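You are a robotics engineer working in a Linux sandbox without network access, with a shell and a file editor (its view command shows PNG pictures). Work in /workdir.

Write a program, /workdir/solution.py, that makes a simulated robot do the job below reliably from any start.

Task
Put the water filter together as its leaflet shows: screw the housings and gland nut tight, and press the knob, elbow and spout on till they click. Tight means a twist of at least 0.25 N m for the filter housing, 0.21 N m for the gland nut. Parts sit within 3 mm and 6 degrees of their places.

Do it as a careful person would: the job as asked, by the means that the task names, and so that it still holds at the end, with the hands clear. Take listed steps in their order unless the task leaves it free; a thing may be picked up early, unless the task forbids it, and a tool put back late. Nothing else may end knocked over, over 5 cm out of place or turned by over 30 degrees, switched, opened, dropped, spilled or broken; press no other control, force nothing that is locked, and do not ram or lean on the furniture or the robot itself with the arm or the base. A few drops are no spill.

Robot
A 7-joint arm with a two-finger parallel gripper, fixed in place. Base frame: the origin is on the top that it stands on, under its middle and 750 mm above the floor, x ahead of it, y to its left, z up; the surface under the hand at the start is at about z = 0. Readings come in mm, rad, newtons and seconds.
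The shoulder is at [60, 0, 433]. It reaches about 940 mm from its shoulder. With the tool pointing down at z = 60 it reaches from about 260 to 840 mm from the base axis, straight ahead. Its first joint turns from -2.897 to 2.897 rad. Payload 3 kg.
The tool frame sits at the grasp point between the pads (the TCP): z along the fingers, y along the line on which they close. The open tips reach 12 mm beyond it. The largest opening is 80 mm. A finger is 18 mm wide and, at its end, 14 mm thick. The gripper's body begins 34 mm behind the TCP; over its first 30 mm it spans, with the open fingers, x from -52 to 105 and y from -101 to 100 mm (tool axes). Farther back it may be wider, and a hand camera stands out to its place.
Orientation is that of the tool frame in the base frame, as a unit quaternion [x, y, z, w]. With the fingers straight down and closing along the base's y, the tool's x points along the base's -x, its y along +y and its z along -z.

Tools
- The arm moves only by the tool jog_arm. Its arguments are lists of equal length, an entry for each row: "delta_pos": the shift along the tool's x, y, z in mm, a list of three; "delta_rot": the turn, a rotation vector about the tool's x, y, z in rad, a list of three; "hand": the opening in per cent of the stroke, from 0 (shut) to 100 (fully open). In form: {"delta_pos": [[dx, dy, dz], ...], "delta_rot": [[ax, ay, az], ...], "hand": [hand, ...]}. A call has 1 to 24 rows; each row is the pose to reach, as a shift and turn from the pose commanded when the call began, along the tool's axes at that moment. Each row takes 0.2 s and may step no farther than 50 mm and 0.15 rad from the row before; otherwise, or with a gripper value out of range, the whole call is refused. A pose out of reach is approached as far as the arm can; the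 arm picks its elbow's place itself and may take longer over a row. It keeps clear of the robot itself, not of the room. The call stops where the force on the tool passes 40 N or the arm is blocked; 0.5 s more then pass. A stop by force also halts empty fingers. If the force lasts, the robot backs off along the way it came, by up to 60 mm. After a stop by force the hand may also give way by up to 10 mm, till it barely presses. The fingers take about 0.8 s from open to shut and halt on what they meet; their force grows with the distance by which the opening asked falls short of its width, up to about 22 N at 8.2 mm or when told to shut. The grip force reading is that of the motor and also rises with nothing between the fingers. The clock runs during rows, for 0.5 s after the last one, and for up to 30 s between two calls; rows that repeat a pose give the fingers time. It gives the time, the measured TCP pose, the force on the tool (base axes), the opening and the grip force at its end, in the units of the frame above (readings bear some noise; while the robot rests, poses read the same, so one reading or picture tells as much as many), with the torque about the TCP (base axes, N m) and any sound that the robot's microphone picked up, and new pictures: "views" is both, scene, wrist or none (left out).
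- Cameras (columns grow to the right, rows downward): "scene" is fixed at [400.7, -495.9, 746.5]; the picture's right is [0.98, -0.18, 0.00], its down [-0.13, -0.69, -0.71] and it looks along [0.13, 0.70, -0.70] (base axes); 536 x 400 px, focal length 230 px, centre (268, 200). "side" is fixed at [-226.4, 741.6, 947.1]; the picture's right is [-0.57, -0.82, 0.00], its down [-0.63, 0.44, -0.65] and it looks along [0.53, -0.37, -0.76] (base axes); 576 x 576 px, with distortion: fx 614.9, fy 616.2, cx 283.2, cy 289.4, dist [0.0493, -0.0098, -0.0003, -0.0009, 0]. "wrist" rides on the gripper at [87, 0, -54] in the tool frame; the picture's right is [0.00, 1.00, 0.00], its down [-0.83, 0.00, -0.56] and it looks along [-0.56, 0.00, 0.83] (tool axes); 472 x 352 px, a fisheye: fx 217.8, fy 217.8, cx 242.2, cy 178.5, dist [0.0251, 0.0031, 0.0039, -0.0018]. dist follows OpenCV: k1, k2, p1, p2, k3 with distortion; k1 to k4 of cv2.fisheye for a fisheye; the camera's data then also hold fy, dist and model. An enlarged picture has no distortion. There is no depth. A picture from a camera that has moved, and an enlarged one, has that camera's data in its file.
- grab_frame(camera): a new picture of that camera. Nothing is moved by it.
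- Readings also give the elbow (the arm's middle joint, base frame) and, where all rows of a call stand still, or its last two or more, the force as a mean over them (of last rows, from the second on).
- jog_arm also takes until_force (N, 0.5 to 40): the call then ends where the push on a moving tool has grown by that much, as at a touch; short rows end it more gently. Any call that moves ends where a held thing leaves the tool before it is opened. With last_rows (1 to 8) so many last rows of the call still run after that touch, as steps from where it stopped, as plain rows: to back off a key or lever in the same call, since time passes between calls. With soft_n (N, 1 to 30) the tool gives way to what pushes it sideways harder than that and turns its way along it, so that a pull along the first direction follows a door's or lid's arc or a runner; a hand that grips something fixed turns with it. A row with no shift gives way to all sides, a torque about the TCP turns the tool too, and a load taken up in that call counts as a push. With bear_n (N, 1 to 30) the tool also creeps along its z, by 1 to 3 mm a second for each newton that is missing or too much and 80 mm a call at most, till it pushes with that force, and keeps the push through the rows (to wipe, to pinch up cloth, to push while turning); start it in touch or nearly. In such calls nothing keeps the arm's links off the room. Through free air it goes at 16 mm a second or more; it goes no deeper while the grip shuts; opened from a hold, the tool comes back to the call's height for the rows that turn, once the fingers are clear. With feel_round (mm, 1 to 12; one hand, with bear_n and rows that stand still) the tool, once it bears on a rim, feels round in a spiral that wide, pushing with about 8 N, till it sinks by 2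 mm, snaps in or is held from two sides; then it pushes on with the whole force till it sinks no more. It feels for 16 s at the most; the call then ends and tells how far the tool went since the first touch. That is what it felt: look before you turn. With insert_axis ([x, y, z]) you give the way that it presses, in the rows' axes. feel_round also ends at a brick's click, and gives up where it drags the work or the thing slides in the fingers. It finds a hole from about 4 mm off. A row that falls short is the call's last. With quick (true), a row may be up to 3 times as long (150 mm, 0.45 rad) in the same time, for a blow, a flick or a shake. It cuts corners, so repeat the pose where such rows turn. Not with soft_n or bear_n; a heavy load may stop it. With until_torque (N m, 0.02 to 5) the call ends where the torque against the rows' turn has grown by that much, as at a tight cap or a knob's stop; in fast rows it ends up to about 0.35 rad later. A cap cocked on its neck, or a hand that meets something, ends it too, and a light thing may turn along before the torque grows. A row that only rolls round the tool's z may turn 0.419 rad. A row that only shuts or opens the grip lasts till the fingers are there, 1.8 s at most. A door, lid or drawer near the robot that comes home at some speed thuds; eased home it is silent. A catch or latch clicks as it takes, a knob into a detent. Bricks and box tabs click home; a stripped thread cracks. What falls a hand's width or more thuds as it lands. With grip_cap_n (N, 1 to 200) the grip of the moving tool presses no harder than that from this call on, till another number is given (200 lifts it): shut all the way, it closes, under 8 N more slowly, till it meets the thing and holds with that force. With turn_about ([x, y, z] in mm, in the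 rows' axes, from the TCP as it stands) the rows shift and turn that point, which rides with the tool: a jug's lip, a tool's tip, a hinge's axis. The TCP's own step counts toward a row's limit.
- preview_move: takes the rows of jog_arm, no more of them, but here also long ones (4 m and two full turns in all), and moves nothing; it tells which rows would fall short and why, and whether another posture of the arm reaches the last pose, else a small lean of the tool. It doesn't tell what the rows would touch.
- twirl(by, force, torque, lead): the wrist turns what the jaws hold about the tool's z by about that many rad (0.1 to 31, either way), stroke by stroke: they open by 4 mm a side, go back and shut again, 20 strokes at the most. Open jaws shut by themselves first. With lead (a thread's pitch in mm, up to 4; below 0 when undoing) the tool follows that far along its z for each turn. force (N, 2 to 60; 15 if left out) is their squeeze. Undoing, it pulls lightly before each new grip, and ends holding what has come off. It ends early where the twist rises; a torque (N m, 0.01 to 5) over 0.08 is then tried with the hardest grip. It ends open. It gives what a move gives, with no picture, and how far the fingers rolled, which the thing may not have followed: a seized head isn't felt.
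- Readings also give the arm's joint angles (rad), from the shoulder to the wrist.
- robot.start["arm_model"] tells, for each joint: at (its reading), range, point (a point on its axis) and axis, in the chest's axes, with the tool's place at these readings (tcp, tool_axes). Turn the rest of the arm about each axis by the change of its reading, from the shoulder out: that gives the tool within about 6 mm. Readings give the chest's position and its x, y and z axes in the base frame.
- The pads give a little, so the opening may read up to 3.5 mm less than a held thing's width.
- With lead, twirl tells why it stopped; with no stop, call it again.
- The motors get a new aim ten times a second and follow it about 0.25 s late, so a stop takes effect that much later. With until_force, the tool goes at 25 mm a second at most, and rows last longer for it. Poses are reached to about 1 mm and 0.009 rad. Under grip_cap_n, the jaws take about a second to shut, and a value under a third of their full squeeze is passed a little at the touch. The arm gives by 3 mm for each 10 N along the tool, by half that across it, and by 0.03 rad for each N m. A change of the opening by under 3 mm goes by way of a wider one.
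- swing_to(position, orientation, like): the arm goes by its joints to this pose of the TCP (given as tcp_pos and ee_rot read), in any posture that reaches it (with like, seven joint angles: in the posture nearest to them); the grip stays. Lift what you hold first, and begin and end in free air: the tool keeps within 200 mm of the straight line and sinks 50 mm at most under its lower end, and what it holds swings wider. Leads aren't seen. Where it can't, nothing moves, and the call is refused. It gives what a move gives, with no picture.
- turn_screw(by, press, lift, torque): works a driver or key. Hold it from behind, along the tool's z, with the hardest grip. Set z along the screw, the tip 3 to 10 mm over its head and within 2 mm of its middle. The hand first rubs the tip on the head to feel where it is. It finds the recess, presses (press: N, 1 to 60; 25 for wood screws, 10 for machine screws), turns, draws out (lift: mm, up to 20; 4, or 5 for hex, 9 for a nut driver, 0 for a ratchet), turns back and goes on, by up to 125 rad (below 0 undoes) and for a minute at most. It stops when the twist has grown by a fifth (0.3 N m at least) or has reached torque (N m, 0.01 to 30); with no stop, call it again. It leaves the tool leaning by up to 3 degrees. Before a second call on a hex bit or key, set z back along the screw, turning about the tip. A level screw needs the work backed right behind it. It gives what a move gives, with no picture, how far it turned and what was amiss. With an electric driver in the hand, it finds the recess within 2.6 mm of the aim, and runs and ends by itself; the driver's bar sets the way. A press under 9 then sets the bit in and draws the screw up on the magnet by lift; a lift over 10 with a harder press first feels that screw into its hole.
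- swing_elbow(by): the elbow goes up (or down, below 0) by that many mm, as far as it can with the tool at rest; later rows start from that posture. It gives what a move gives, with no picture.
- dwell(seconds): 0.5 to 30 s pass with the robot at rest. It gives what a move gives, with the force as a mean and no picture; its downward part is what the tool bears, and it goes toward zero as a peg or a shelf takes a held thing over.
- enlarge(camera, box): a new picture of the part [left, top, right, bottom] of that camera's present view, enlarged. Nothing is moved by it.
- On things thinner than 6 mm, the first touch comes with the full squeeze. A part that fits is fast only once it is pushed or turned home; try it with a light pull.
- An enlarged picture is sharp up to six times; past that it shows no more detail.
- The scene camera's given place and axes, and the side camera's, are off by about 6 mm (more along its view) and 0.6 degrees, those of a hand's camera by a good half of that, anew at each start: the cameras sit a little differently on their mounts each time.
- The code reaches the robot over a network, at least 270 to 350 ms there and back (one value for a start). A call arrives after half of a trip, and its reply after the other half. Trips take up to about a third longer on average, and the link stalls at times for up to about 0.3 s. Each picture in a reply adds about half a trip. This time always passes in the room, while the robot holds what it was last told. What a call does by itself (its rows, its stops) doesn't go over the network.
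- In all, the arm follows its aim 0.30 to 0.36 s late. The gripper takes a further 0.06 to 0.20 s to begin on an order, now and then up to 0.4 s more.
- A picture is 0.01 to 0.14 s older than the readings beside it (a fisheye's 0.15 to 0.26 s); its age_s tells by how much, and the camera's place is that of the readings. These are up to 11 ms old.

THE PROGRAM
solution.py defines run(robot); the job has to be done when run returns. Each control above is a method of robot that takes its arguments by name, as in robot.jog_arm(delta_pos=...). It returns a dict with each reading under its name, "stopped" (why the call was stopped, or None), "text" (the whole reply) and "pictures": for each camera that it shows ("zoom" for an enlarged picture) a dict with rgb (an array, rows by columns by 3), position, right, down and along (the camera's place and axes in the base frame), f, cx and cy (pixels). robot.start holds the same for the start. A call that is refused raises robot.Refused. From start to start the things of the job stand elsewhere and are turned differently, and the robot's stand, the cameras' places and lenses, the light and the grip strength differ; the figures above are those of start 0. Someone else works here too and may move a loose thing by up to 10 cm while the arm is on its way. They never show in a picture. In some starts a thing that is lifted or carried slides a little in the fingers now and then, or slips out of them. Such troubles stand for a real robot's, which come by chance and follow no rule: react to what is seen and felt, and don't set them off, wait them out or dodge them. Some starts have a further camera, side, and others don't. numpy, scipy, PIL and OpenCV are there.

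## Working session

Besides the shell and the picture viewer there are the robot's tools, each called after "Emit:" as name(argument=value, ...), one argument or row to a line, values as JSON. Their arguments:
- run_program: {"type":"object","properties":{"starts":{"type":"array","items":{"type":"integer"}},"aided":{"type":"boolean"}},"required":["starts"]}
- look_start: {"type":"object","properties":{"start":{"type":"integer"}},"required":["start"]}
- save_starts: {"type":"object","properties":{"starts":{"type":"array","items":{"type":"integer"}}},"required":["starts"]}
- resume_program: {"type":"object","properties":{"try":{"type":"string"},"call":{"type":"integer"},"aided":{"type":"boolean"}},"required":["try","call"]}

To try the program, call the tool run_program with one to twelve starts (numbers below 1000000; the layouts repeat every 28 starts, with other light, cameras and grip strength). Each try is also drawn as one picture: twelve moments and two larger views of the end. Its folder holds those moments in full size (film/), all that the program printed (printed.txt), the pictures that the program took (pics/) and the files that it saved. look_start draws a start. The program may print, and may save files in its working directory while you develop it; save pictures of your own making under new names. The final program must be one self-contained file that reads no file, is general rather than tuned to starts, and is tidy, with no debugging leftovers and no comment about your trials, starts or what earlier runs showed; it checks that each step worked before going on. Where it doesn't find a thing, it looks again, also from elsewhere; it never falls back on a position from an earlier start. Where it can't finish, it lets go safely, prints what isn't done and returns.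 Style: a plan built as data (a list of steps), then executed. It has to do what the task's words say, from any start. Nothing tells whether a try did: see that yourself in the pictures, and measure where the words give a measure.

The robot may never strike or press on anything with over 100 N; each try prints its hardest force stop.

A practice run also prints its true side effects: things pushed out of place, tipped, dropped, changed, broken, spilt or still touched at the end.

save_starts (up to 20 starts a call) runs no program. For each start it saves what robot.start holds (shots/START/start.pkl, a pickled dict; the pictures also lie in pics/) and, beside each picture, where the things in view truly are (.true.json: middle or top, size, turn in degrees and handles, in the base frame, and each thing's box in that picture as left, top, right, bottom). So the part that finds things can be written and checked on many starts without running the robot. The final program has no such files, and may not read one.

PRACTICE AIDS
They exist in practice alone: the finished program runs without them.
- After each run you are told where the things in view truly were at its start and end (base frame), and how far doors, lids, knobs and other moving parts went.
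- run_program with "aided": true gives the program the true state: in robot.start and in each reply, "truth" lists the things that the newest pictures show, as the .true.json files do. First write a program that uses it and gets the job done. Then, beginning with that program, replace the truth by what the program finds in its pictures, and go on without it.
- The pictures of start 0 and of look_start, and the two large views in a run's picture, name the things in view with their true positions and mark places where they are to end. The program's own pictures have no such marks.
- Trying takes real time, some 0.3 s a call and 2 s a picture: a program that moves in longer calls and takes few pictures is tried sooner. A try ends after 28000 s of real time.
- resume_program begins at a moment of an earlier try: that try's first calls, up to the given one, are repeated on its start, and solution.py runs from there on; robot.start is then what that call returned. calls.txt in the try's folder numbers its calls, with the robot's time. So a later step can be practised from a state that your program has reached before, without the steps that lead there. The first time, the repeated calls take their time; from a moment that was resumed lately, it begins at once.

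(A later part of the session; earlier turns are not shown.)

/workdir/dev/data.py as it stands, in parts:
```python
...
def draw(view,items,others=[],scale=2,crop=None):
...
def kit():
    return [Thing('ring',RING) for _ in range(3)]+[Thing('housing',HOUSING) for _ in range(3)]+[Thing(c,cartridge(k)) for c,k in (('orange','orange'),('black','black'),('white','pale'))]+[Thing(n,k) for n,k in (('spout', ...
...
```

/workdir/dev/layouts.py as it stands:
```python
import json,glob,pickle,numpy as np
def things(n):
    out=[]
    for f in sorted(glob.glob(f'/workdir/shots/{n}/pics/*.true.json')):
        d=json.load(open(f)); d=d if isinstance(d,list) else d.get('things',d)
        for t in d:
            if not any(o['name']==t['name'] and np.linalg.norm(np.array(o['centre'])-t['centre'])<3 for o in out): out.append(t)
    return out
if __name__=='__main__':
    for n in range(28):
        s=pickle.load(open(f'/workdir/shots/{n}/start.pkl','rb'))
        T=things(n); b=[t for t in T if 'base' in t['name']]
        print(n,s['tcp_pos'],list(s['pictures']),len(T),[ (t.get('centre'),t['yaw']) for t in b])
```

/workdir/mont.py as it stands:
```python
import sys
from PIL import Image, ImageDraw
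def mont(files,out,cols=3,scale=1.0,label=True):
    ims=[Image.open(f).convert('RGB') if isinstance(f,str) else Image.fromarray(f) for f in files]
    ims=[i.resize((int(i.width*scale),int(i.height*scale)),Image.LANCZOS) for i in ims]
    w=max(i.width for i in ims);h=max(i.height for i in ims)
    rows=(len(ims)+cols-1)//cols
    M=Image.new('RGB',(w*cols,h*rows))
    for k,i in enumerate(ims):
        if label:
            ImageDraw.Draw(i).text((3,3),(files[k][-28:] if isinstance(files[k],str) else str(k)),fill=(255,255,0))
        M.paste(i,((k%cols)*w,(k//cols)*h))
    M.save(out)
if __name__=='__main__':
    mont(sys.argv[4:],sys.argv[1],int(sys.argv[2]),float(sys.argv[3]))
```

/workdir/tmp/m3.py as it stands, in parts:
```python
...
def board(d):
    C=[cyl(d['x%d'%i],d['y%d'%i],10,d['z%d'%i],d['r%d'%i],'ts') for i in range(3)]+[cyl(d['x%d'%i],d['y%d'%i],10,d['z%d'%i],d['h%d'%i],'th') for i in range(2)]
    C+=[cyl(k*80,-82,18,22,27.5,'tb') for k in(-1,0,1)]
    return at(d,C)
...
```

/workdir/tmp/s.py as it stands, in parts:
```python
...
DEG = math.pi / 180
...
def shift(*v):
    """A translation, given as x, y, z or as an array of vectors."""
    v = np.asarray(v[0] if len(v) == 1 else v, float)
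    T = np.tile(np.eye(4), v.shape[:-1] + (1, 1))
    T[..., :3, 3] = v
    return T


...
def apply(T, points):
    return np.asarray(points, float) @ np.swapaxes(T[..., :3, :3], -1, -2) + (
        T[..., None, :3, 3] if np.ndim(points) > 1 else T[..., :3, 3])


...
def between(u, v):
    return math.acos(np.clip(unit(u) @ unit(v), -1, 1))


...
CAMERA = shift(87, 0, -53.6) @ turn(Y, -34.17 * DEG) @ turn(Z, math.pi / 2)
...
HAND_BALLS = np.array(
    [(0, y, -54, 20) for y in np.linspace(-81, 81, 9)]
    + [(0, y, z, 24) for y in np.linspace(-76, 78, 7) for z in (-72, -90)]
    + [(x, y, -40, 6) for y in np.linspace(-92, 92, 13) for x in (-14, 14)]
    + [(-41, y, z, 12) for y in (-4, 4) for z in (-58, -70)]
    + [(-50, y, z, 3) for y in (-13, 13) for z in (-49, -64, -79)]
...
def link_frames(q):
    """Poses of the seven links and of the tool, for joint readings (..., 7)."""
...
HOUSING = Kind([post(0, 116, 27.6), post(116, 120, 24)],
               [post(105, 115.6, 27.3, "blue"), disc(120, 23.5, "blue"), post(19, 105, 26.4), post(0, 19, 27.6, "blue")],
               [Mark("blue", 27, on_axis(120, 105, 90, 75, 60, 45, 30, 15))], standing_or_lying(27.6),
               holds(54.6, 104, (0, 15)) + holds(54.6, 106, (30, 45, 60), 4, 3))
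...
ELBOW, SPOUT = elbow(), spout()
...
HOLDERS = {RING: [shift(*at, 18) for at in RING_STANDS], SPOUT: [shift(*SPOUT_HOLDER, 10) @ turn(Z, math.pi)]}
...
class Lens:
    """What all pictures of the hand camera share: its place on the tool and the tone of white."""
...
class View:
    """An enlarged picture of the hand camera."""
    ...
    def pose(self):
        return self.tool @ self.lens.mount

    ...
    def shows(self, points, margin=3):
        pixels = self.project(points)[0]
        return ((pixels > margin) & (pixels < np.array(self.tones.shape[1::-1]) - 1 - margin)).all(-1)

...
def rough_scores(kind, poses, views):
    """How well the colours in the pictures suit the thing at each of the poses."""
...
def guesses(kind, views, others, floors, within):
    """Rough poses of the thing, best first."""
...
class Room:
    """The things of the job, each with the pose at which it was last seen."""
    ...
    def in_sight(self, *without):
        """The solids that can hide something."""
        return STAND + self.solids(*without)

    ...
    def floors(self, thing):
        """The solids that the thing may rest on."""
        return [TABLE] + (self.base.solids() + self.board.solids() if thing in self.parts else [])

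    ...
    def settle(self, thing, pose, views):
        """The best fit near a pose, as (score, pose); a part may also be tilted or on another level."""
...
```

Emit:
run_program(
  starts=[12,13,14,15,16,17,18,19,20,21],
  aided=true,
)

```text
start 12: the program ran to its end; ended at 169 s after 116 calls; force stops 0; side effects: none; picture: runs/028_start12/film.png
truly, at the start (base frame, mm): seal ring middle [227.0, 121.0, 20.0], turned -91.0 degrees; white cartridge middle [363.0, 490.0, 43.0], turned 5.0 degrees; seal ring middle [225.0, 41.0, 20.0], turned -91.0 degrees; black cartridge middle [10.0, 481.0, 43.0], turned 140.0 degrees; seal ring middle [224.0, -39.0, 20.0], turned -91.0 degrees; orange cartridge middle [163.0, 708.0, 43.0], turned 89.0 degrees; valve spindle middle [410.0, -113.0, 22.0], turned -118.0 degrees; filter housing middle [189.0, 798.0, 60.0], turned 76.0 degrees; filter housing middle [376.0, 714.0, 60.0], turned -127.0 degrees; filter housing middle [107.0, 502.0, 60.0], turned -71.0 degrees; gland nut middle [340.0, -116.0, 7.0], turned -111.0 degrees; valve knob middle [480.0, 114.0, 10.0], turned -85.0 degrees; swivel spout middle [389.0, -4.0, 86.0], turned 179.0 degrees; inlet elbow middle [257.0, -126.0, 8.0], turned -95.0 degrees; filter parts board middle [308.0, 39.0, 22.0], turned -91.0 degrees; water filter leaflet middle [549.0, 423.0, 133.0], turned -97.0 degrees
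truly, at the end (base frame, mm): seal ring middle [227.0, 121.0, 20.0], turned -91.0 degrees; white cartridge middle [363.0, 490.0, 43.0], turned 5.0 degrees; seal ring middle [225.0, 41.0, 20.0], turned -91.0 degrees; black cartridge middle [10.0, 481.0, 43.0], turned 140.0 degrees; seal ring middle [224.0, -39.0, 20.0], turned -91.0 degrees; orange cartridge middle [163.0, 708.0, 43.0], turned 89.0 degrees; valve spindle middle [410.0, -113.0, 22.0], turned -118.0 degrees; filter housing middle [189.0, 798.0, 60.0], turned 76.0 degrees; filter housing middle [376.0, 714.0, 60.0], turned -127.0 degrees; filter housing middle [107.0, 502.0, 60.0], turned -71.0 degrees; gland nut middle [340.0, -116.0, 7.0], turned -111.0 degrees; valve knob middle [480.0, 114.0, 10.0], turned -85.0 degrees; swivel spout middle [389.0, -4.0, 86.0], turned 179.0 degrees; inlet elbow middle [257.0, -126.0, 8.0], turned -95.0 degrees

start 13: the program ran to its end; ended at 73 s after 48 calls; force stops 0; side effects: none; picture: runs/028_start13/film.png
truly, at the start (base frame, mm): seal ring middle [21.0, -290.0, 20.0], turned -135.0 degrees; white cartridge middle [508.0, 74.0, 43.0], turned 85.0 degrees; seal ring middle [-35.0, -346.0, 20.0], turned -135.0 degrees; black cartridge middle [580.0, 103.0, 43.0], turned -91.0 degrees; seal ring middle [-92.0, -403.0, 20.0], turned -135.0 degrees; orange cartridge middle [234.0, -301.0, 43.0], turned -178.0 degrees; valve spindle middle [-6.0, -462.0, 32.0], turned -79.0 degrees; filter housing middle [278.0, 70.0, 60.0], turned 24.0 degrees; filter housing middle [411.0, 128.0, 60.0], turned -139.0 degrees; filter housing middle [486.0, -24.0, 60.0], turned -121.0 degrees; gland nut middle [-72.0, -547.0, 7.0], turned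 -104.0 degrees; valve knob middle [-96.0, -206.0, 10.0], turned 138.0 degrees; swivel spout middle [52.0, -493.0, 86.0], turned 135.0 degrees; inlet elbow middle [58.0, -377.0, 18.0], turned -63.0 degrees; water filter leaflet middle [407.0, -350.0, 133.0], turned -135.0 degrees; filter base middle [230.0, -145.0, 32.0], turned -135.0 degrees
truly, at the end (base frame, mm): seal ring middle [21.0, -290.0, 20.0], turned -135.0 degrees; white cartridge middle [508.0, 74.0, 43.0], turned 85.0 degrees; seal ring middle [-35.0, -346.0, 20.0], turned -135.0 degrees; black cartridge middle [580.0, 103.0, 43.0], turned -91.0 degrees; seal ring middle [-92.0, -403.0, 20.0], turned -135.0 degrees; orange cartridge middle [234.0, -301.0, 43.0], turned -178.0 degrees; valve spindle middle [-6.0, -462.0, 32.0], turned -79.0 degrees; filter housing middle [278.0, 70.0, 60.0], turned 24.0 degrees; filter housing middle [411.0, 128.0, 60.0], turned -139.0 degrees; filter housing middle [486.0, -24.0, 60.0], turned -121.0 degrees; gland nut middle [-72.0, -547.0, 7.0], turned -104.0 degrees; valve knob middle [-96.0, -206.0, 10.0], turned 138.0 degrees; swivel spout middle [52.0, -493.0, 86.0], turned 135.0 degrees; inlet elbow middle [58.0, -377.0, 18.0], turned -63.0 degrees; filter base middle [230.0, -145.0, 32.0], turned -135.0 degrees; water filter leaflet middle [407.0, -350.0, 133.0], turned -135.0 degrees

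start 14: the program ran to its end; ended at 63 s after 45 calls; force stops 0; side effects: none; picture: runs/028_start14/film.png
truly, at the start (base frame, mm): seal ring middle [216.0, -186.0, 20.0], turned -93.0 degrees; white cartridge middle [322.0, 321.0, 43.0], turned -75.0 degrees; seal ring middle [212.0, -266.0, 20.0], turned -93.0 degrees; black cartridge middle [390.0, 120.0, 43.0], turned 26.0 degrees; seal ring middle [208.0, -346.0, 20.0], turned -93.0 degrees; orange cartridge middle [156.0, 340.0, 43.0], turned -66.0 degrees; valve spindle middle [43.0, -272.0, 22.0], turned -68.0 degrees; filter housing middle [241.0, 297.0, 60.0], turned 167.0 degrees; filter housing middle [451.0, 303.0, 60.0], turned 8.0 degrees; filter housing middle [369.0, 454.0, 60.0], turned 90.0 degrees; gland nut middle [463.0, -278.0, 7.0], turned 72.0 degrees; valve knob middle [542.0, -378.0, 10.0], turned -108.0 degrees; swivel spout middle [375.0, -316.0, 86.0], turned 177.0 degrees; inlet elbow middle [295.0, -226.0, 18.0], turned 90.0 degrees; filter parts board middle [294.0, -270.0, 22.0], turned -93.0 degrees; water filter leaflet middle [568.0, -5.0, 133.0], turned -85.0 degrees
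truly, at the end (base frame, mm): seal ring middle [216.0, -186.0, 20.0], turned -93.0 degrees; white cartridge middle [322.0, 321.0, 43.0], turned -75.0 degrees; seal ring middle [212.0, -266.0, 20.0], turned -93.0 degrees; black cartridge middle [390.0, 120.0, 43.0], turned 26.0 degrees; seal ring middle [208.0, -346.0, 20.0], turned -93.0 degrees; orange cartridge middle [156.0, 340.0, 43.0], turned -66.0 degrees; valve spindle middle [43.0, -272.0, 22.0], turned -68.0 degrees; filter housing middle [241.0, 297.0, 60.0], turned 167.0 degrees; filter housing middle [451.0, 303.0, 60.0], turned 8.0 degrees; filter housing middle [369.0, 454.0, 60.0], turned 90.0 degrees; gland nut middle [463.0, -278.0, 7.0], turned 72.0 degrees; valve knob middle [542.0, -378.0, 10.0], turned -108.0 degrees; swivel spout middle [375.0, -316.0, 86.0], turned 177.0 degrees; inlet elbow middle [295.0, -226.0, 18.0], turned 90.0 degrees; filter base middle [265.0, 60.0, 32.0], turned -90.0 degrees; water filter leaflet middle [568.0, -5.0, 133.0], turned -85.0 degrees

start 15: the program ran to its end; ended at 71 s after 47 calls; force stops 1, the hardest at 40 N; side effects: none; picture: runs/028_start15/film.png
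truly, at the start (base frame, mm): seal ring middle [21.0, -290.0, 20.0], turned -135.0 degrees; white cartridge middle [408.0, -136.0, 43.0], turned -39.0 degrees; seal ring middle [-35.0, -346.0, 20.0], turned -135.0 degrees; black cartridge middle [690.0, -36.0, 43.0], turned -37.0 degrees; seal ring middle [-92.0, -403.0, 20.0], turned -135.0 degrees; orange cartridge middle [575.0, 5.0, 43.0], turned -78.0 degrees; valve spindle middle [-8.0, -591.0, 22.0], turned -164.0 degrees; filter housing middle [311.0, -253.0, 60.0], turned -50.0 degrees; filter housing middle [405.0, 182.0, 60.0], turned -134.0 degrees; filter housing middle [440.0, 286.0, 60.0], turned -80.0 degrees; gland nut middle [158.0, -574.0, 7.0], turned -45.0 degrees; valve knob middle [-88.0, -178.0, 10.0], turned -167.0 degrees; swivel spout middle [52.0, -493.0, 86.0], turned 135.0 degrees; inlet elbow middle [137.0, -355.0, 20.0], turned 108.0 degrees; grow dome middle [600.0, 204.0, 19.0], turned -135.0 degrees; level float middle [562.0, 272.0, 45.0], turned -135.0 degrees
truly, at the end (base frame, mm): seal ring middle [21.0, -290.0, 20.0], turned -135.0 degrees; white cartridge middle [408.0, -136.0, 43.0], turned -39.0 degrees; seal ring middle [-35.0, -346.0, 20.0], turned -135.0 degrees; black cartridge middle [690.0, -36.0, 43.0], turned -37.0 degrees; seal ring middle [-92.0, -403.0, 20.0], turned -135.0 degrees; orange cartridge middle [575.0, 5.0, 43.0], turned -78.0 degrees; valve spindle middle [-8.0, -591.0, 22.0], turned -164.0 degrees; filter housing middle [310.0, -255.0, 60.0], turned -45.0 degrees; filter housing middle [405.0, 182.0, 60.0], turned -134.0 degrees; filter housing middle [440.0, 286.0, 60.0], turned -80.0 degrees; gland nut middle [158.0, -574.0, 7.0],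 turned -45.0 degrees; valve knob middle [-88.0, -178.0, 10.0], turned -167.0 degrees; swivel spout middle [52.0, -493.0, 86.0], turned 135.0 degrees; inlet elbow middle [137.0, -355.0, 20.0], turned 108.0 degrees; water filter leaflet middle [444.0, -378.0, 133.0], turned -137.0 degrees; filter base middle [230.0, -145.0, 32.0], turned -135.0 degrees

start 16: the program ran to its end; ended at 164 s after 112 calls; force stops 0; side effects: none; picture: runs/028_start16/film.png
truly, at the start (base frame, mm): seal ring middle [235.0, -68.0, 20.0], turned -139.0 degrees; white cartridge middle [726.0, 216.0, 43.0], turned 148.0 degrees; seal ring middle [175.0, -120.0, 20.0], turned -139.0 degrees; black cartridge middle [627.0, 233.0, 43.0], turned 143.0 degrees; seal ring middle [115.0, -173.0, 20.0], turned -139.0 degrees; orange cartridge middle [599.0, 64.0, 43.0], turned -60.0 degrees; valve spindle middle [288.0, -106.0, 32.0], turned 12.0 degrees; filter housing middle [447.0, 257.0, 60.0], turned -43.0 degrees; filter housing middle [779.0, 145.0, 60.0], turned 55.0 degrees; filter housing middle [850.0, 265.0, 60.0], turned 171.0 degrees; gland nut middle [246.0, -144.0, 17.0], turned -64.0 degrees; valve knob middle [174.0, -320.0, 14.0], turned -65.0 degrees; swivel spout middle [252.0, -272.0, 86.0], turned 131.0 degrees; inlet elbow middle [380.0, -289.0, 8.0], turned -36.0 degrees; water filter leaflet middle [643.0, -136.0, 133.0], turned -140.0 degrees; filter parts board middle [229.0, -182.0, 22.0], turned -139.0 degrees
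truly, at the end (base frame, mm): seal ring middle [235.0, -68.0, 20.0], turned -139.0 degrees; white cartridge middle [726.0, 216.0, 43.0], turned 148.0 degrees; seal ring middle [175.0, -120.0, 20.0], turned -139.0 degrees; black cartridge middle [627.0, 233.0, 43.0], turned 143.0 degrees; seal ring middle [115.0, -173.0, 20.0], turned -139.0 degrees; orange cartridge middle [599.0, 64.0, 43.0], turned -60.0 degrees; valve spindle middle [288.0, -106.0, 32.0], turned 12.0 degrees; filter housing middle [447.0, 257.0, 60.0], turned -43.0 degrees; filter housing middle [779.0, 145.0, 60.0], turned 55.0 degrees; filter housing middle [850.0, 265.0, 60.0], turned 171.0 degrees; gland nut middle [246.0, -144.0, 17.0], turned -64.0 degrees; valve knob middle [174.0, -320.0, 14.0], turned -65.0 degrees; swivel spout middle [252.0, -272.0, 86.0], turned 131.0 degrees; inlet elbow middle [380.0, -289.0, 8.0], turned -36.0 degrees

start 17: the program ran to its end; ended at 137 s after 85 calls; force stops 0; side effects: none; picture: runs/028_start17/film.png
truly, at the start (base frame, mm): seal ring middle [229.0, -215.0, 20.0], turned -91.0 degrees; white cartridge middle [403.0, 311.0, 43.0], turned 110.0 degrees; seal ring middle [228.0, -295.0, 20.0], turned -91.0 degrees; black cartridge middle [244.0, 292.0, 43.0], turned 92.0 degrees; seal ring middle [227.0, -375.0, 20.0], turned -91.0 degrees; orange cartridge middle [128.0, 360.0, 43.0], turned -87.0 degrees; valve spindle middle [298.0, -334.0, 32.0], turned 104.0 degrees; filter housing middle [390.0, 161.0, 60.0], turned 59.0 degrees; filter housing middle [264.0, 370.0, 60.0], turned 11.0 degrees; filter housing middle [352.0, 402.0, 60.0], turned 60.0 degrees; gland nut middle [90.0, -359.0, 7.0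], turned 140.0 degrees; valve knob middle [391.0, -94.0, 10.0], turned -86.0 degrees; swivel spout middle [392.0, -339.0, 86.0], turned 179.0 degrees; inlet elbow middle [370.0, -36.0, 8.0], turned 7.0 degrees; filter base middle [265.0, 60.0, 32.0], turned -90.0 degrees; water filter leaflet middle [577.0, 141.0, 133.0], turned -92.0 degrees
truly, at the end (base frame, mm): seal ring middle [229.0, -215.0, 20.0], turned -91.0 degrees; white cartridge middle [403.0, 311.0, 43.0], turned 110.0 degrees; seal ring middle [228.0, -295.0, 20.0], turned -91.0 degrees; black cartridge middle [244.0, 292.0, 43.0], turned 92.0 degrees; seal ring middle [227.0, -375.0, 20.0], turned -91.0 degrees; orange cartridge middle [128.0, 360.0, 43.0], turned -87.0 degrees; valve spindle middle [298.0, -334.0, 32.0], turned 104.0 degrees; filter housing middle [390.0, 161.0, 60.0], turned 59.0 degrees; filter housing middle [264.0, 370.0, 60.0], turned 11.0 degrees; filter housing middle [352.0, 402.0, 60.0], turned 60.0 degrees; gland nut middle [90.0, -359.0, 7.0], turned 140.0 degrees; valve knob middle [391.0, -94.0, 10.0], turned -86.0 degrees; swivel spout middle [392.0, -339.0, 86.0], turned 179.0 degrees; inlet elbow middle [370.0, -36.0, 8.0], turned 7.0 degrees

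start 18: the program ran to its end; ended at 80 s after 52 calls; force stops 0; side effects: none; picture: runs/028_start18/film.png
truly, at the start (base frame, mm): seal ring middle [92.0, -219.0, 20.0], turned -135.0 degrees; white cartridge middle [472.0, 223.0, 43.0], turned 71.0 degrees; seal ring middle [35.0, -276.0, 20.0], turned -135.0 degrees; black cartridge middle [275.0, 154.0, 43.0], turned -106.0 degrees; seal ring middle [-21.0, -332.0, 20.0], turned -135.0 degrees; orange cartridge middle [754.0, 139.0, 43.0], turned -141.0 degrees; valve spindle middle [283.0, -300.0, 22.0], turned -151.0 degrees; filter housing middle [439.0, 143.0, 60.0], turned 63.0 degrees; filter housing middle [583.0, 144.0, 60.0], turned 158.0 degrees; filter housing middle [687.0, -72.0, 60.0], turned -129.0 degrees; gland nut middle [-14.0, -450.0, 7.0], turned 74.0 degrees; valve knob middle [162.0, -245.0, 20.0], turned -173.0 degrees; swivel spout middle [122.0, -422.0, 86.0], turned 135.0 degrees; inlet elbow middle [-95.0, -349.0, 8.0], turned 116.0 degrees; filter base middle [301.0, -74.0, 32.0], turned -135.0 degrees; water filter leaflet middle [470.0, -306.0, 133.0], turned -132.0 degrees
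truly, at the end (base frame, mm): seal ring middle [92.0, -219.0, 20.0], turned -135.0 degrees; white cartridge middle [472.0, 223.0, 43.0], turned 71.0 degrees; seal ring middle [35.0, -276.0, 20.0], turned -135.0 degrees; black cartridge middle [275.0, 154.0, 43.0], turned -106.0 degrees; seal ring middle [-21.0, -332.0, 20.0], turned -135.0 degrees; orange cartridge middle [754.0, 139.0, 43.0], turned -141.0 degrees; valve spindle middle [283.0, -300.0, 22.0], turned -151.0 degrees; filter housing middle [439.0, 143.0, 60.0], turned 63.0 degrees; filter housing middle [583.0, 144.0, 60.0], turned 158.0 degrees; filter housing middle [687.0, -72.0, 60.0], turned -129.0 degrees; gland nut middle [-14.0, -450.0, 7.0], turned 74.0 degrees; valve knob middle [162.0, -245.0, 20.0], turned -173.0 degrees; swivel spout middle [122.0, -422.0, 86.0], turned 135.0 degrees; inlet elbow middle [-95.0, -349.0, 8.0], turned 116.0 degrees; filter base middle [301.0, -74.0, 32.0], turned -135.0 degrees; water filter leaflet middle [470.0, -306.0, 133.0], turned -132.0 degrees

start 19: the program ran to its end; ended at 66 s after 45 calls; force stops 0; side effects: none; picture: runs/028_start19/film.png
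truly, at the start (base frame, mm): seal ring middle [213.0, -185.0, 20.0], turned -87.0 degrees; white cartridge middle [141.0, 266.0, 43.0], turned -96.0 degrees; seal ring middle [217.0, -265.0, 20.0], turned -87.0 degrees; black cartridge middle [140.0, 439.0, 43.0], turned -172.0 degrees; seal ring middle [221.0, -345.0, 20.0], turned -87.0 degrees; orange cartridge middle [474.0, 345.0, 43.0], turned -139.0 degrees; valve spindle middle [114.0, -277.0, 22.0], turned -112.0 degrees; filter housing middle [393.0, 182.0, 60.0], turned 72.0 degrees; filter housing middle [214.0, 431.0, 60.0], turned 38.0 degrees; filter housing middle [378.0, 286.0, 60.0], turned -151.0 degrees; gland nut middle [322.0, -388.0, 12.0], turned 104.0 degrees; valve knob middle [402.0, -418.0, 10.0], turned -54.0 degrees; swivel spout middle [384.0, -299.0, 86.0], turned -177.0 degrees; inlet elbow middle [196.0, -435.0, 8.0], turned -141.0 degrees; filter parts board middle [300.0, -261.0, 22.0], turned -87.0 degrees; water filter leaflet middle [561.0, 32.0, 133.0], turned -90.0 degrees
truly, at the end (base frame, mm): seal ring middle [213.0, -185.0, 20.0], turned -87.0 degrees; white cartridge middle [141.0, 266.0, 43.0], turned -96.0 degrees; seal ring middle [217.0, -265.0, 20.0], turned -87.0 degrees; black cartridge middle [140.0, 439.0, 43.0], turned -172.0 degrees; seal ring middle [221.0, -345.0, 20.0], turned -87.0 degrees; orange cartridge middle [474.0, 345.0, 43.0], turned -139.0 degrees; valve spindle middle [114.0, -277.0, 22.0], turned -112.0 degrees; filter housing middle [393.0, 182.0, 60.0], turned 72.0 degrees; filter housing middle [214.0, 431.0, 60.0], turned 38.0 degrees; filter housing middle [378.0, 286.0, 60.0], turned -151.0 degrees; gland nut middle [322.0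, -388.0, 12.0], turned 104.0 degrees; valve knob middle [402.0, -418.0, 10.0], turned -54.0 degrees; swivel spout middle [384.0, -299.0, 86.0], turned -177.0 degrees; inlet elbow middle [196.0, -435.0, 8.0], turned -141.0 degrees; filter base middle [265.0, 60.0, 32.0], turned -90.0 degrees; water filter leaflet middle [561.0, 32.0, 133.0], turned -90.0 degrees

start 20: the program ran to its end; ended at 69 s after 48 calls; force stops 0; side effects: none; picture: runs/028_start20/film.png
truly, at the start (base frame, mm): seal ring middle [21.0, -290.0, 20.0], turned -135.0 degrees; white cartridge middle [355.0, 95.0, 43.0], turned 19.0 degrees; seal ring middle [-35.0, -346.0, 20.0], turned -135.0 degrees; black cartridge middle [367.0, 217.0, 43.0], turned 43.0 degrees; seal ring middle [-92.0, -403.0, 20.0], turned -135.0 degrees; orange cartridge middle [423.0, 290.0, 43.0], turned -117.0 degrees; valve spindle middle [25.0, -436.0, 32.0], turned -36.0 degrees; filter housing middle [678.0, 54.0, 60.0], turned -23.0 degrees; filter housing middle [466.0, 17.0, 60.0], turned -172.0 degrees; filter housing middle [567.0, -21.0, 60.0], turned -145.0 degrees; gland nut middle [-174.0, -315.0, 7.0], turned -76.0 degrees; valve knob middle [134.0, -360.0, 20.0], turned -157.0 degrees; swivel spout middle [52.0, -493.0, 86.0], turned 135.0 degrees; inlet elbow middle [-153.0, -461.0, 8.0], turned -46.0 degrees; filter parts board middle [23.0, -405.0, 22.0], turned -135.0 degrees; water filter leaflet middle [441.0, -306.0, 133.0], turned -144.0 degrees
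truly, at the end (base frame, mm): seal ring middle [21.0, -290.0, 20.0], turned -135.0 degrees; white cartridge middle [355.0, 95.0, 43.0], turned 19.0 degrees; seal ring middle [-35.0, -346.0, 20.0], turned -135.0 degrees; black cartridge middle [367.0, 217.0, 43.0], turned 43.0 degrees; seal ring middle [-92.0, -403.0, 20.0], turned -135.0 degrees; orange cartridge middle [423.0, 290.0, 43.0], turned -117.0 degrees; valve spindle middle [25.0, -436.0, 32.0], turned -36.0 degrees; filter housing middle [678.0, 54.0, 60.0], turned -23.0 degrees; filter housing middle [466.0, 17.0, 60.0], turned -172.0 degrees; filter housing middle [567.0, -21.0, 60.0], turned -145.0 degrees; gland nut middle [-174.0, -315.0, 7.0], turned -76.0 degrees; valve knob middle [134.0, -360.0, 20.0], turned -157.0 degrees; swivel spout middle [52.0, -493.0, 86.0], turned 135.0 degrees; inlet elbow middle [-153.0, -461.0, 8.0], turned -46.0 degrees; filter base middle [230.0, -145.0, 32.0], turned -135.0 degrees; water filter leaflet middle [441.0, -306.0, 133.0], turned -144.0 degrees

start 21: the program ran to its end; ended at 77 s after 49 calls; force stops 0; side effects: none; picture: runs/028_start21/film.png
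truly, at the start (base frame, mm): seal ring middle [14.0, -271.0, 20.0], turned -136.0 degrees; white cartridge middle [394.0, 275.0, 43.0], turned -139.0 degrees; seal ring middle [-44.0, -326.0, 20.0], turned -136.0 degrees; black cartridge middle [223.0, 107.0, 43.0], turned 87.0 degrees; seal ring middle [-102.0, -382.0, 20.0], turned -136.0 degrees; orange cartridge middle [352.0, 168.0, 43.0], turned -174.0 degrees; valve spindle middle [5.0, -601.0, 22.0], turned -138.0 degrees; filter housing middle [662.0, -114.0, 60.0], turned -6.0 degrees; filter housing middle [443.0, 57.0, 60.0], turned 82.0 degrees; filter housing middle [520.0, -23.0, 60.0], turned -102.0 degrees; gland nut middle [230.0, -591.0, 7.0], turned -82.0 degrees; valve knob middle [-82.0, -195.0, 10.0], turned -110.0 degrees; swivel spout middle [40.0, -475.0, 86.0], turned 134.0 degrees; inlet elbow middle [-63.0, -480.0, 12.0], turned -79.0 degrees; water filter leaflet middle [432.0, -317.0, 133.0], turned -133.0 degrees; filter base middle [230.0, -145.0, 32.0], turned -135.0 degrees
truly, at the end (base frame, mm): seal ring middle [14.0, -271.0, 20.0], turned -136.0 degrees; white cartridge middle [394.0, 275.0, 43.0], turned -139.0 degrees; seal ring middle [-44.0, -326.0, 20.0], turned -136.0 degrees; black cartridge middle [223.0, 107.0, 43.0], turned 87.0 degrees; seal ring middle [-102.0, -382.0, 20.0], turned -136.0 degrees; orange cartridge middle [352.0, 168.0, 43.0], turned -174.0 degrees; valve spindle middle [5.0, -601.0, 22.0], turned -138.0 degrees; filter housing middle [662.0, -114.0, 60.0], turned -6.0 degrees; filter housing middle [443.0, 57.0, 60.0], turned 82.0 degrees; filter housing middle [520.0, -23.0, 60.0], turned -102.0 degrees; gland nut middle [230.0, -591.0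, 7.0], turned -82.0 degrees; valve knob middle [-82.0, -195.0, 10.0], turned -110.0 degrees; swivel spout middle [40.0, -475.0, 86.0], turned 134.0 degrees; inlet elbow middle [-63.0, -480.0, 12.0], turned -79.0 degrees; filter base middle [230.0, -145.0, 32.0], turned -135.0 degrees; water filter leaflet middle [432.0, -317.0, 133.0], turned -133.0 degrees
```

```bash
cd /workdir; for d in $(ls -d runs/028_*); do echo -n "${d#runs/028_} "; grep -E "RESULT|Error|Trouble|REFUSED" $d/out.txt | cut -c1-330; done
```

```text
start12 RESULT pics 66 base [264.76 36.14] -9.1 s.74 mount [ 1.39 -1.52  4.08] [ 2.29 -2.83  6.95] board .67 | rin .86/1 rin .86/1 rin .83/1 hou .66/4 hou .64/4 housing NONE ora .83/1 bla .77/1 whi .85/1 spo .50/1 kno .74/1 spi .78/2 elb .67/2 nut .83/1  cpu 30
start13 RESULT pics 24 base [ 229.62 -144.77] -135.0 s.78 mount [ 1.9  -2.22  .37] [-6.39 -3.33 -.03] board .79 | rin .87/1 rin .87/0 rin .86/0 hou .73/4 hou .70/4 hou .68/4 ora .85/1 bla .81/1 whi .85/1 spo .68/551! kno .81/1 spi .84/2 elb .76/1 nut .90/0  cpu 29
start14 RESULT pics 24 base [265.21  6.21] -9.0 s.75 mount [ 2.67  4.73 -1.94] [-2.68 -2.39 -2.61] board .75 | rin .87/0 rin .87/0 rin .87/0 hou .65/4 hou .63/4 hou .63/4 ora .83/1 bla .81/1 whi .85/1 spo .66/472! kno .72/3 spi .80/2 elb .74/1 nut .89/1  cpu 28
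start15     raise Trouble("the arm was stopped on its way")
<run_path>.Trouble: the arm was stopped on its way
RESULT pics 23 base [ 228.72 -144.75] -135.1 s.57 mount [-. -.  .] [ . -.  .] board .00 | ring NONE ring NONE ring NONE housing NONE housing NONE housing NONE orange NONE black NONE white NONE spout NONE knob NONE spindle NONE elbow NONE nut NONE  cpu 7
start16 RESULT pics 66 base [441.24  67.02] -135.0 s.72 mount [-2.86 -3.39 -1.4 ] [-4.97 -1.91 -.21] board .69 | rin .82/1 rin .82/2 rin .80/2 hou .68/4 hou .62/4 housing NONE ora .80/1 bla .72/1 whi .77/1 spo .46/1 kno .63/2 spi .75/2 elb .65/2 nut .81/1  cpu 32
start17 RESULT pics 46 base [265.61  6.16] -9.0 s.74 mount [-.83  .45 -1.02] [ 3.    6.39 -3.85] board .74 | rin .87/1 rin .86/1 rin .85/1 hou .64/4 hou .63/4 hou .65/4 ora .82/1 bla .79/1 whi .81/1 spo .54/1 kno .74/1 spi .82/2 elb .71/1 nut .89/1  cpu 32
start18 RESULT pics 24 base [30.41 -73.61] -135.0 s.75 mount [-.26 -1.48  2.05] [-.44 -1.69 -5.32] board .75 | rin .88/1 rin .87/0 rin .86/1 hou .69/4 hou .65/4 hou .63/4 ora .84/1 bla .80/1 whi .84/1 spo .53/1 kno .82/1 spi .82/2 elb .69/1 nut .89/0  cpu 27
start19 RESULT pics 24 base [265.53  59.84] -9.1 s.72 mount [ 1.14  2.47 -2.89] [4.35 5.38 7.2 ] board .74 | rin .88/1 rin .88/1 rin .87/1 hou .63/4 hou .63/4 hou .61/4 ora .77/1 bla .74/1 whi .75/1 spo .53/1121! kno .72/2 spi .71/2 elb .68/1 nut .82/1  cpu 29
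start20 RESULT pics 24 base [ 23.09 -145.41] -135.1 s.76 mount [2.36 3.82 2.76] [-.84 -3.73  .34] board .77 | rin .88/1 rin .88/1 rin .86/1 hou .66/4 hou .65/4 hou .64/4 ora .81/1 bla .77/1 whi .75/1 spo .65/428! kno .78/1 spi .81/2 elb .76/1 nut .85/1  cpu 28
start21 RESULT pics 24 base [ 229.42 -144.5 ] -135.0 s.76 mount [-3.06 -.2  -3.66] [ 2.85 -2.24 -3.44] board .75 | rin .87/0 rin .87/1 rin .87/1 hou .71/4 hou .66/4 hou .63/4 ora .83/1 bla .79/1 whi .80/1 spo .65/408! kno .77/1 spi .71/2 elb .71/1 nut .87/1  cpu 29
```

```bash
cd /workdir && grep -v enlar runs/028_start15/out.txt | grep "#" | tail -5 | cut -c1-330; cat >> dev/data.py <<'EOF'
def load(path):
    d=pickle.load(open(path,'rb')); lens=Lens(*d['lens']); V=[]
    for p in d['pics']:
        C=p['tool']@CAMERA; V.append(View(dict(rgb=p['rgb'],f=p['f'],cx=p['centre'][0]+.5,cy=p['centre'][1]+.5,position=C[:3,3],right=C[:3,0],down=C[:3,1],along=C[:3,2]),lens,p['gap']))
    room=Room(kit())
    for th,(nm,p,s) in zip(room.things,d['things']): th.pose,th.score=p,s
    return d,lens,V,room
EOF
cat > tmp/t5.py <<'EOF'
import sys; sys.path.insert(0,'/workdir/dev')
from data import *
ims=[]
for n,c in ((12,(189,798,60)),(16,(850,265,60))):
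    d,lens,V,room=load(f'runs/028_start{n}/room.pkl'); V=V[:20]; c=np.array(c,float); th=room.parts[5]; T=shift(c-(0,0,60))
    G=guesses(th.kind,V,room.in_sight(th),room.floors(th),room.in_reach); print([(round(np.linalg.norm(apply(g,(0,0,60))-c)),round(float(rough_scores(th.kind,g[None],V)[0]),2),round(between(g[:3,2],Z)/DEG)) for g in G[:8]],rough_scores(th.kind,T[None],V),room.settle(th,T,V)[0])
    ims+=[draw(v,[(HOUSING,T)],scale=1) for v in V if v.shows(c-(0,0,50),-10)][:2]
d,lens,V,room=load(f'runs/028_start13/room.pkl'); th=room.parts[9]; ims+=[draw(v,[(SPOUT,th.pose)],scale=1) for v in V if v.shows(th.middle,-10)][:1]
T=room.board.pose@HOLDERS[SPOUT][0]; ims+=[draw(v,[(SPOUT,T)],scale=2,crop=236) for v in V if v.shows(apply(T,SPOUT.middle),10)][:3]
mont(ims,'tmp/a.png',4,.8)
EOF
python3 tmp/t5.py
```

```text
  #41 jog_a n=1 d=-0,-0,0 r=0,0,0 h=80.0 > t61 p 190.6,-352.8,230.1 F -0.5,-0.7,-0.4 M 0.03,-0.02,-0.02 g 79.9  
  #43 swing  > t64 p 419.2,-120.2,237.4 F -0.4,1,0.2 M -0.01,0,0.03 g 79.9  
  #44 jog_a n=1 d=-0,-0,0 r=0,0,0 h=80.0 > t65 p 419.2,-120.4,237.3 F -0.4,0.3,0 M 0.02,-0.01,0 g 79.9  
  #46 swing  > t68 p 386.7,-268.3,151.9 F -0.4,0.4,0.2 M -0.01,-0.06,0 g 79.9  
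  #47 swing  > t70 p 347.4,-235,131.1 F 0.3,-0.5,0.5 M 0.01,-0.01,-0.01 g 79.9 the force on the tool passed its limit at 40 N (the readings are from after the stop); the commanded pose is now the measured one ['stops so far: 1, the hardest at 40 N']
[(310, 0.35, 0), (99, 0.09, 90), (209, 0.15, 0), (42, 0.1, 90), (217, 0.11, 90), (311, 0.19, 0), (199, 0.09, 90), (692, 0.14, 90)] [0.08] 0.6046442499427285
[(407, 0.39, 0), (143, 0.2, 0), (41, 0.08, 90), (150, 0.1, 90), (133, 0.1, 90), (434, 0.15, 90), (846, 0.15, 90), (908, 0.13, 90)] [0.02] 0.4233003135246328
```

View /workdir/tmp/a.png

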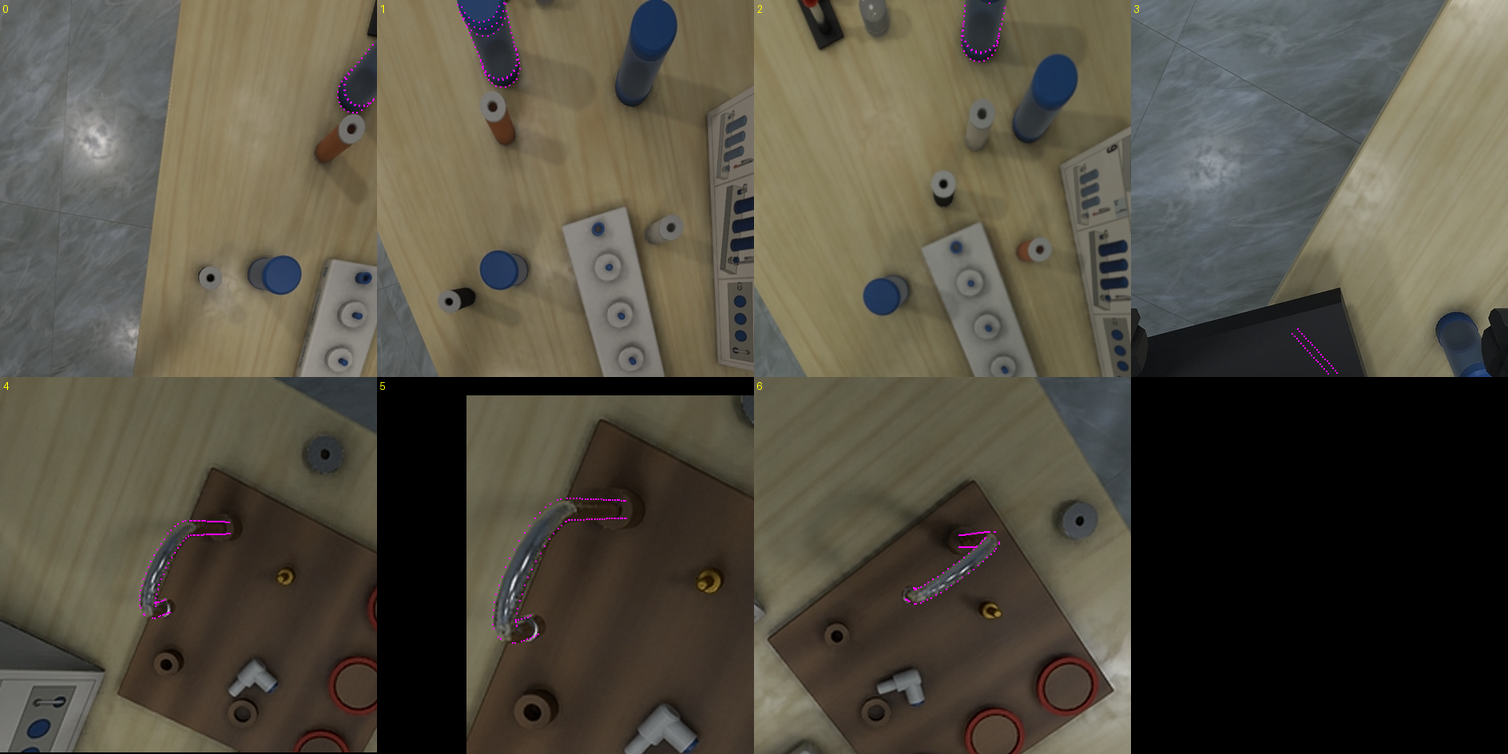

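```bash
cd /workdir && python3 - <<'EOF'
import sys; sys.path.insert(0,'/workdir/dev')
from data import *
for q in [(-0.55, 0, 2.62, 0, 0.72),(-0.45, 0, 2.62, 0, 0.8),(-0.55,0,2.55,0,0.64),(-0.5,0,2.55,0,0.56),(-0.5,0,2.6,0,0.5)]:
    T=link_frames(np.array([0,*q,-math.pi]))[7]; C=T@CAMERA
    def r(v,h): 
        t=v/218; t=t/(1+.025*t*t); d=C[:3,:3]@[0,math.sin(t),math.cos(t)]; return round((C[:3,3]+d*(h-C[2,3])/d[2])[0]-60)
    print(q,T[:3,3],C[:3,3],'far@120',r(-178,120),'near@0',r(92,0),'hand r',apply(T,HAND_BALLS[:,:3])[:,0].max()-60)
EOF
```

```text
(-0.55, 0, 2.62, 0, 0.72) [495.7   -0.   470.09] [558.92  -0.   550.37] far@120 768 near@0 67 hand r 513.9277584688867
(-0.45, 0, 2.62, 0, 0.8) [482.52  -0.   416.05] [559.09  -0.   483.72] far@120 644 near@0 -46 hand r 517.9678537603869
(-0.55, 0, 2.55, 0, 0.64) [525.36  -0.   521.55] [575.87  -0.   610.38] far@120 936 near@0 170 hand r 527.2722573051401
(-0.5, 0, 2.55, 0, 0.56) [540.47  -0.   512.2 ] [588.3  -0.  602.5] far@120 967 near@0 211 hand r 538.9481414155484
(-0.5, 0, 2.6, 0, 0.5) [536.14  -0.   495.21] [583.06  -0.   585.99] far@120 956 near@0 222 hand r 533.4550639329066
```

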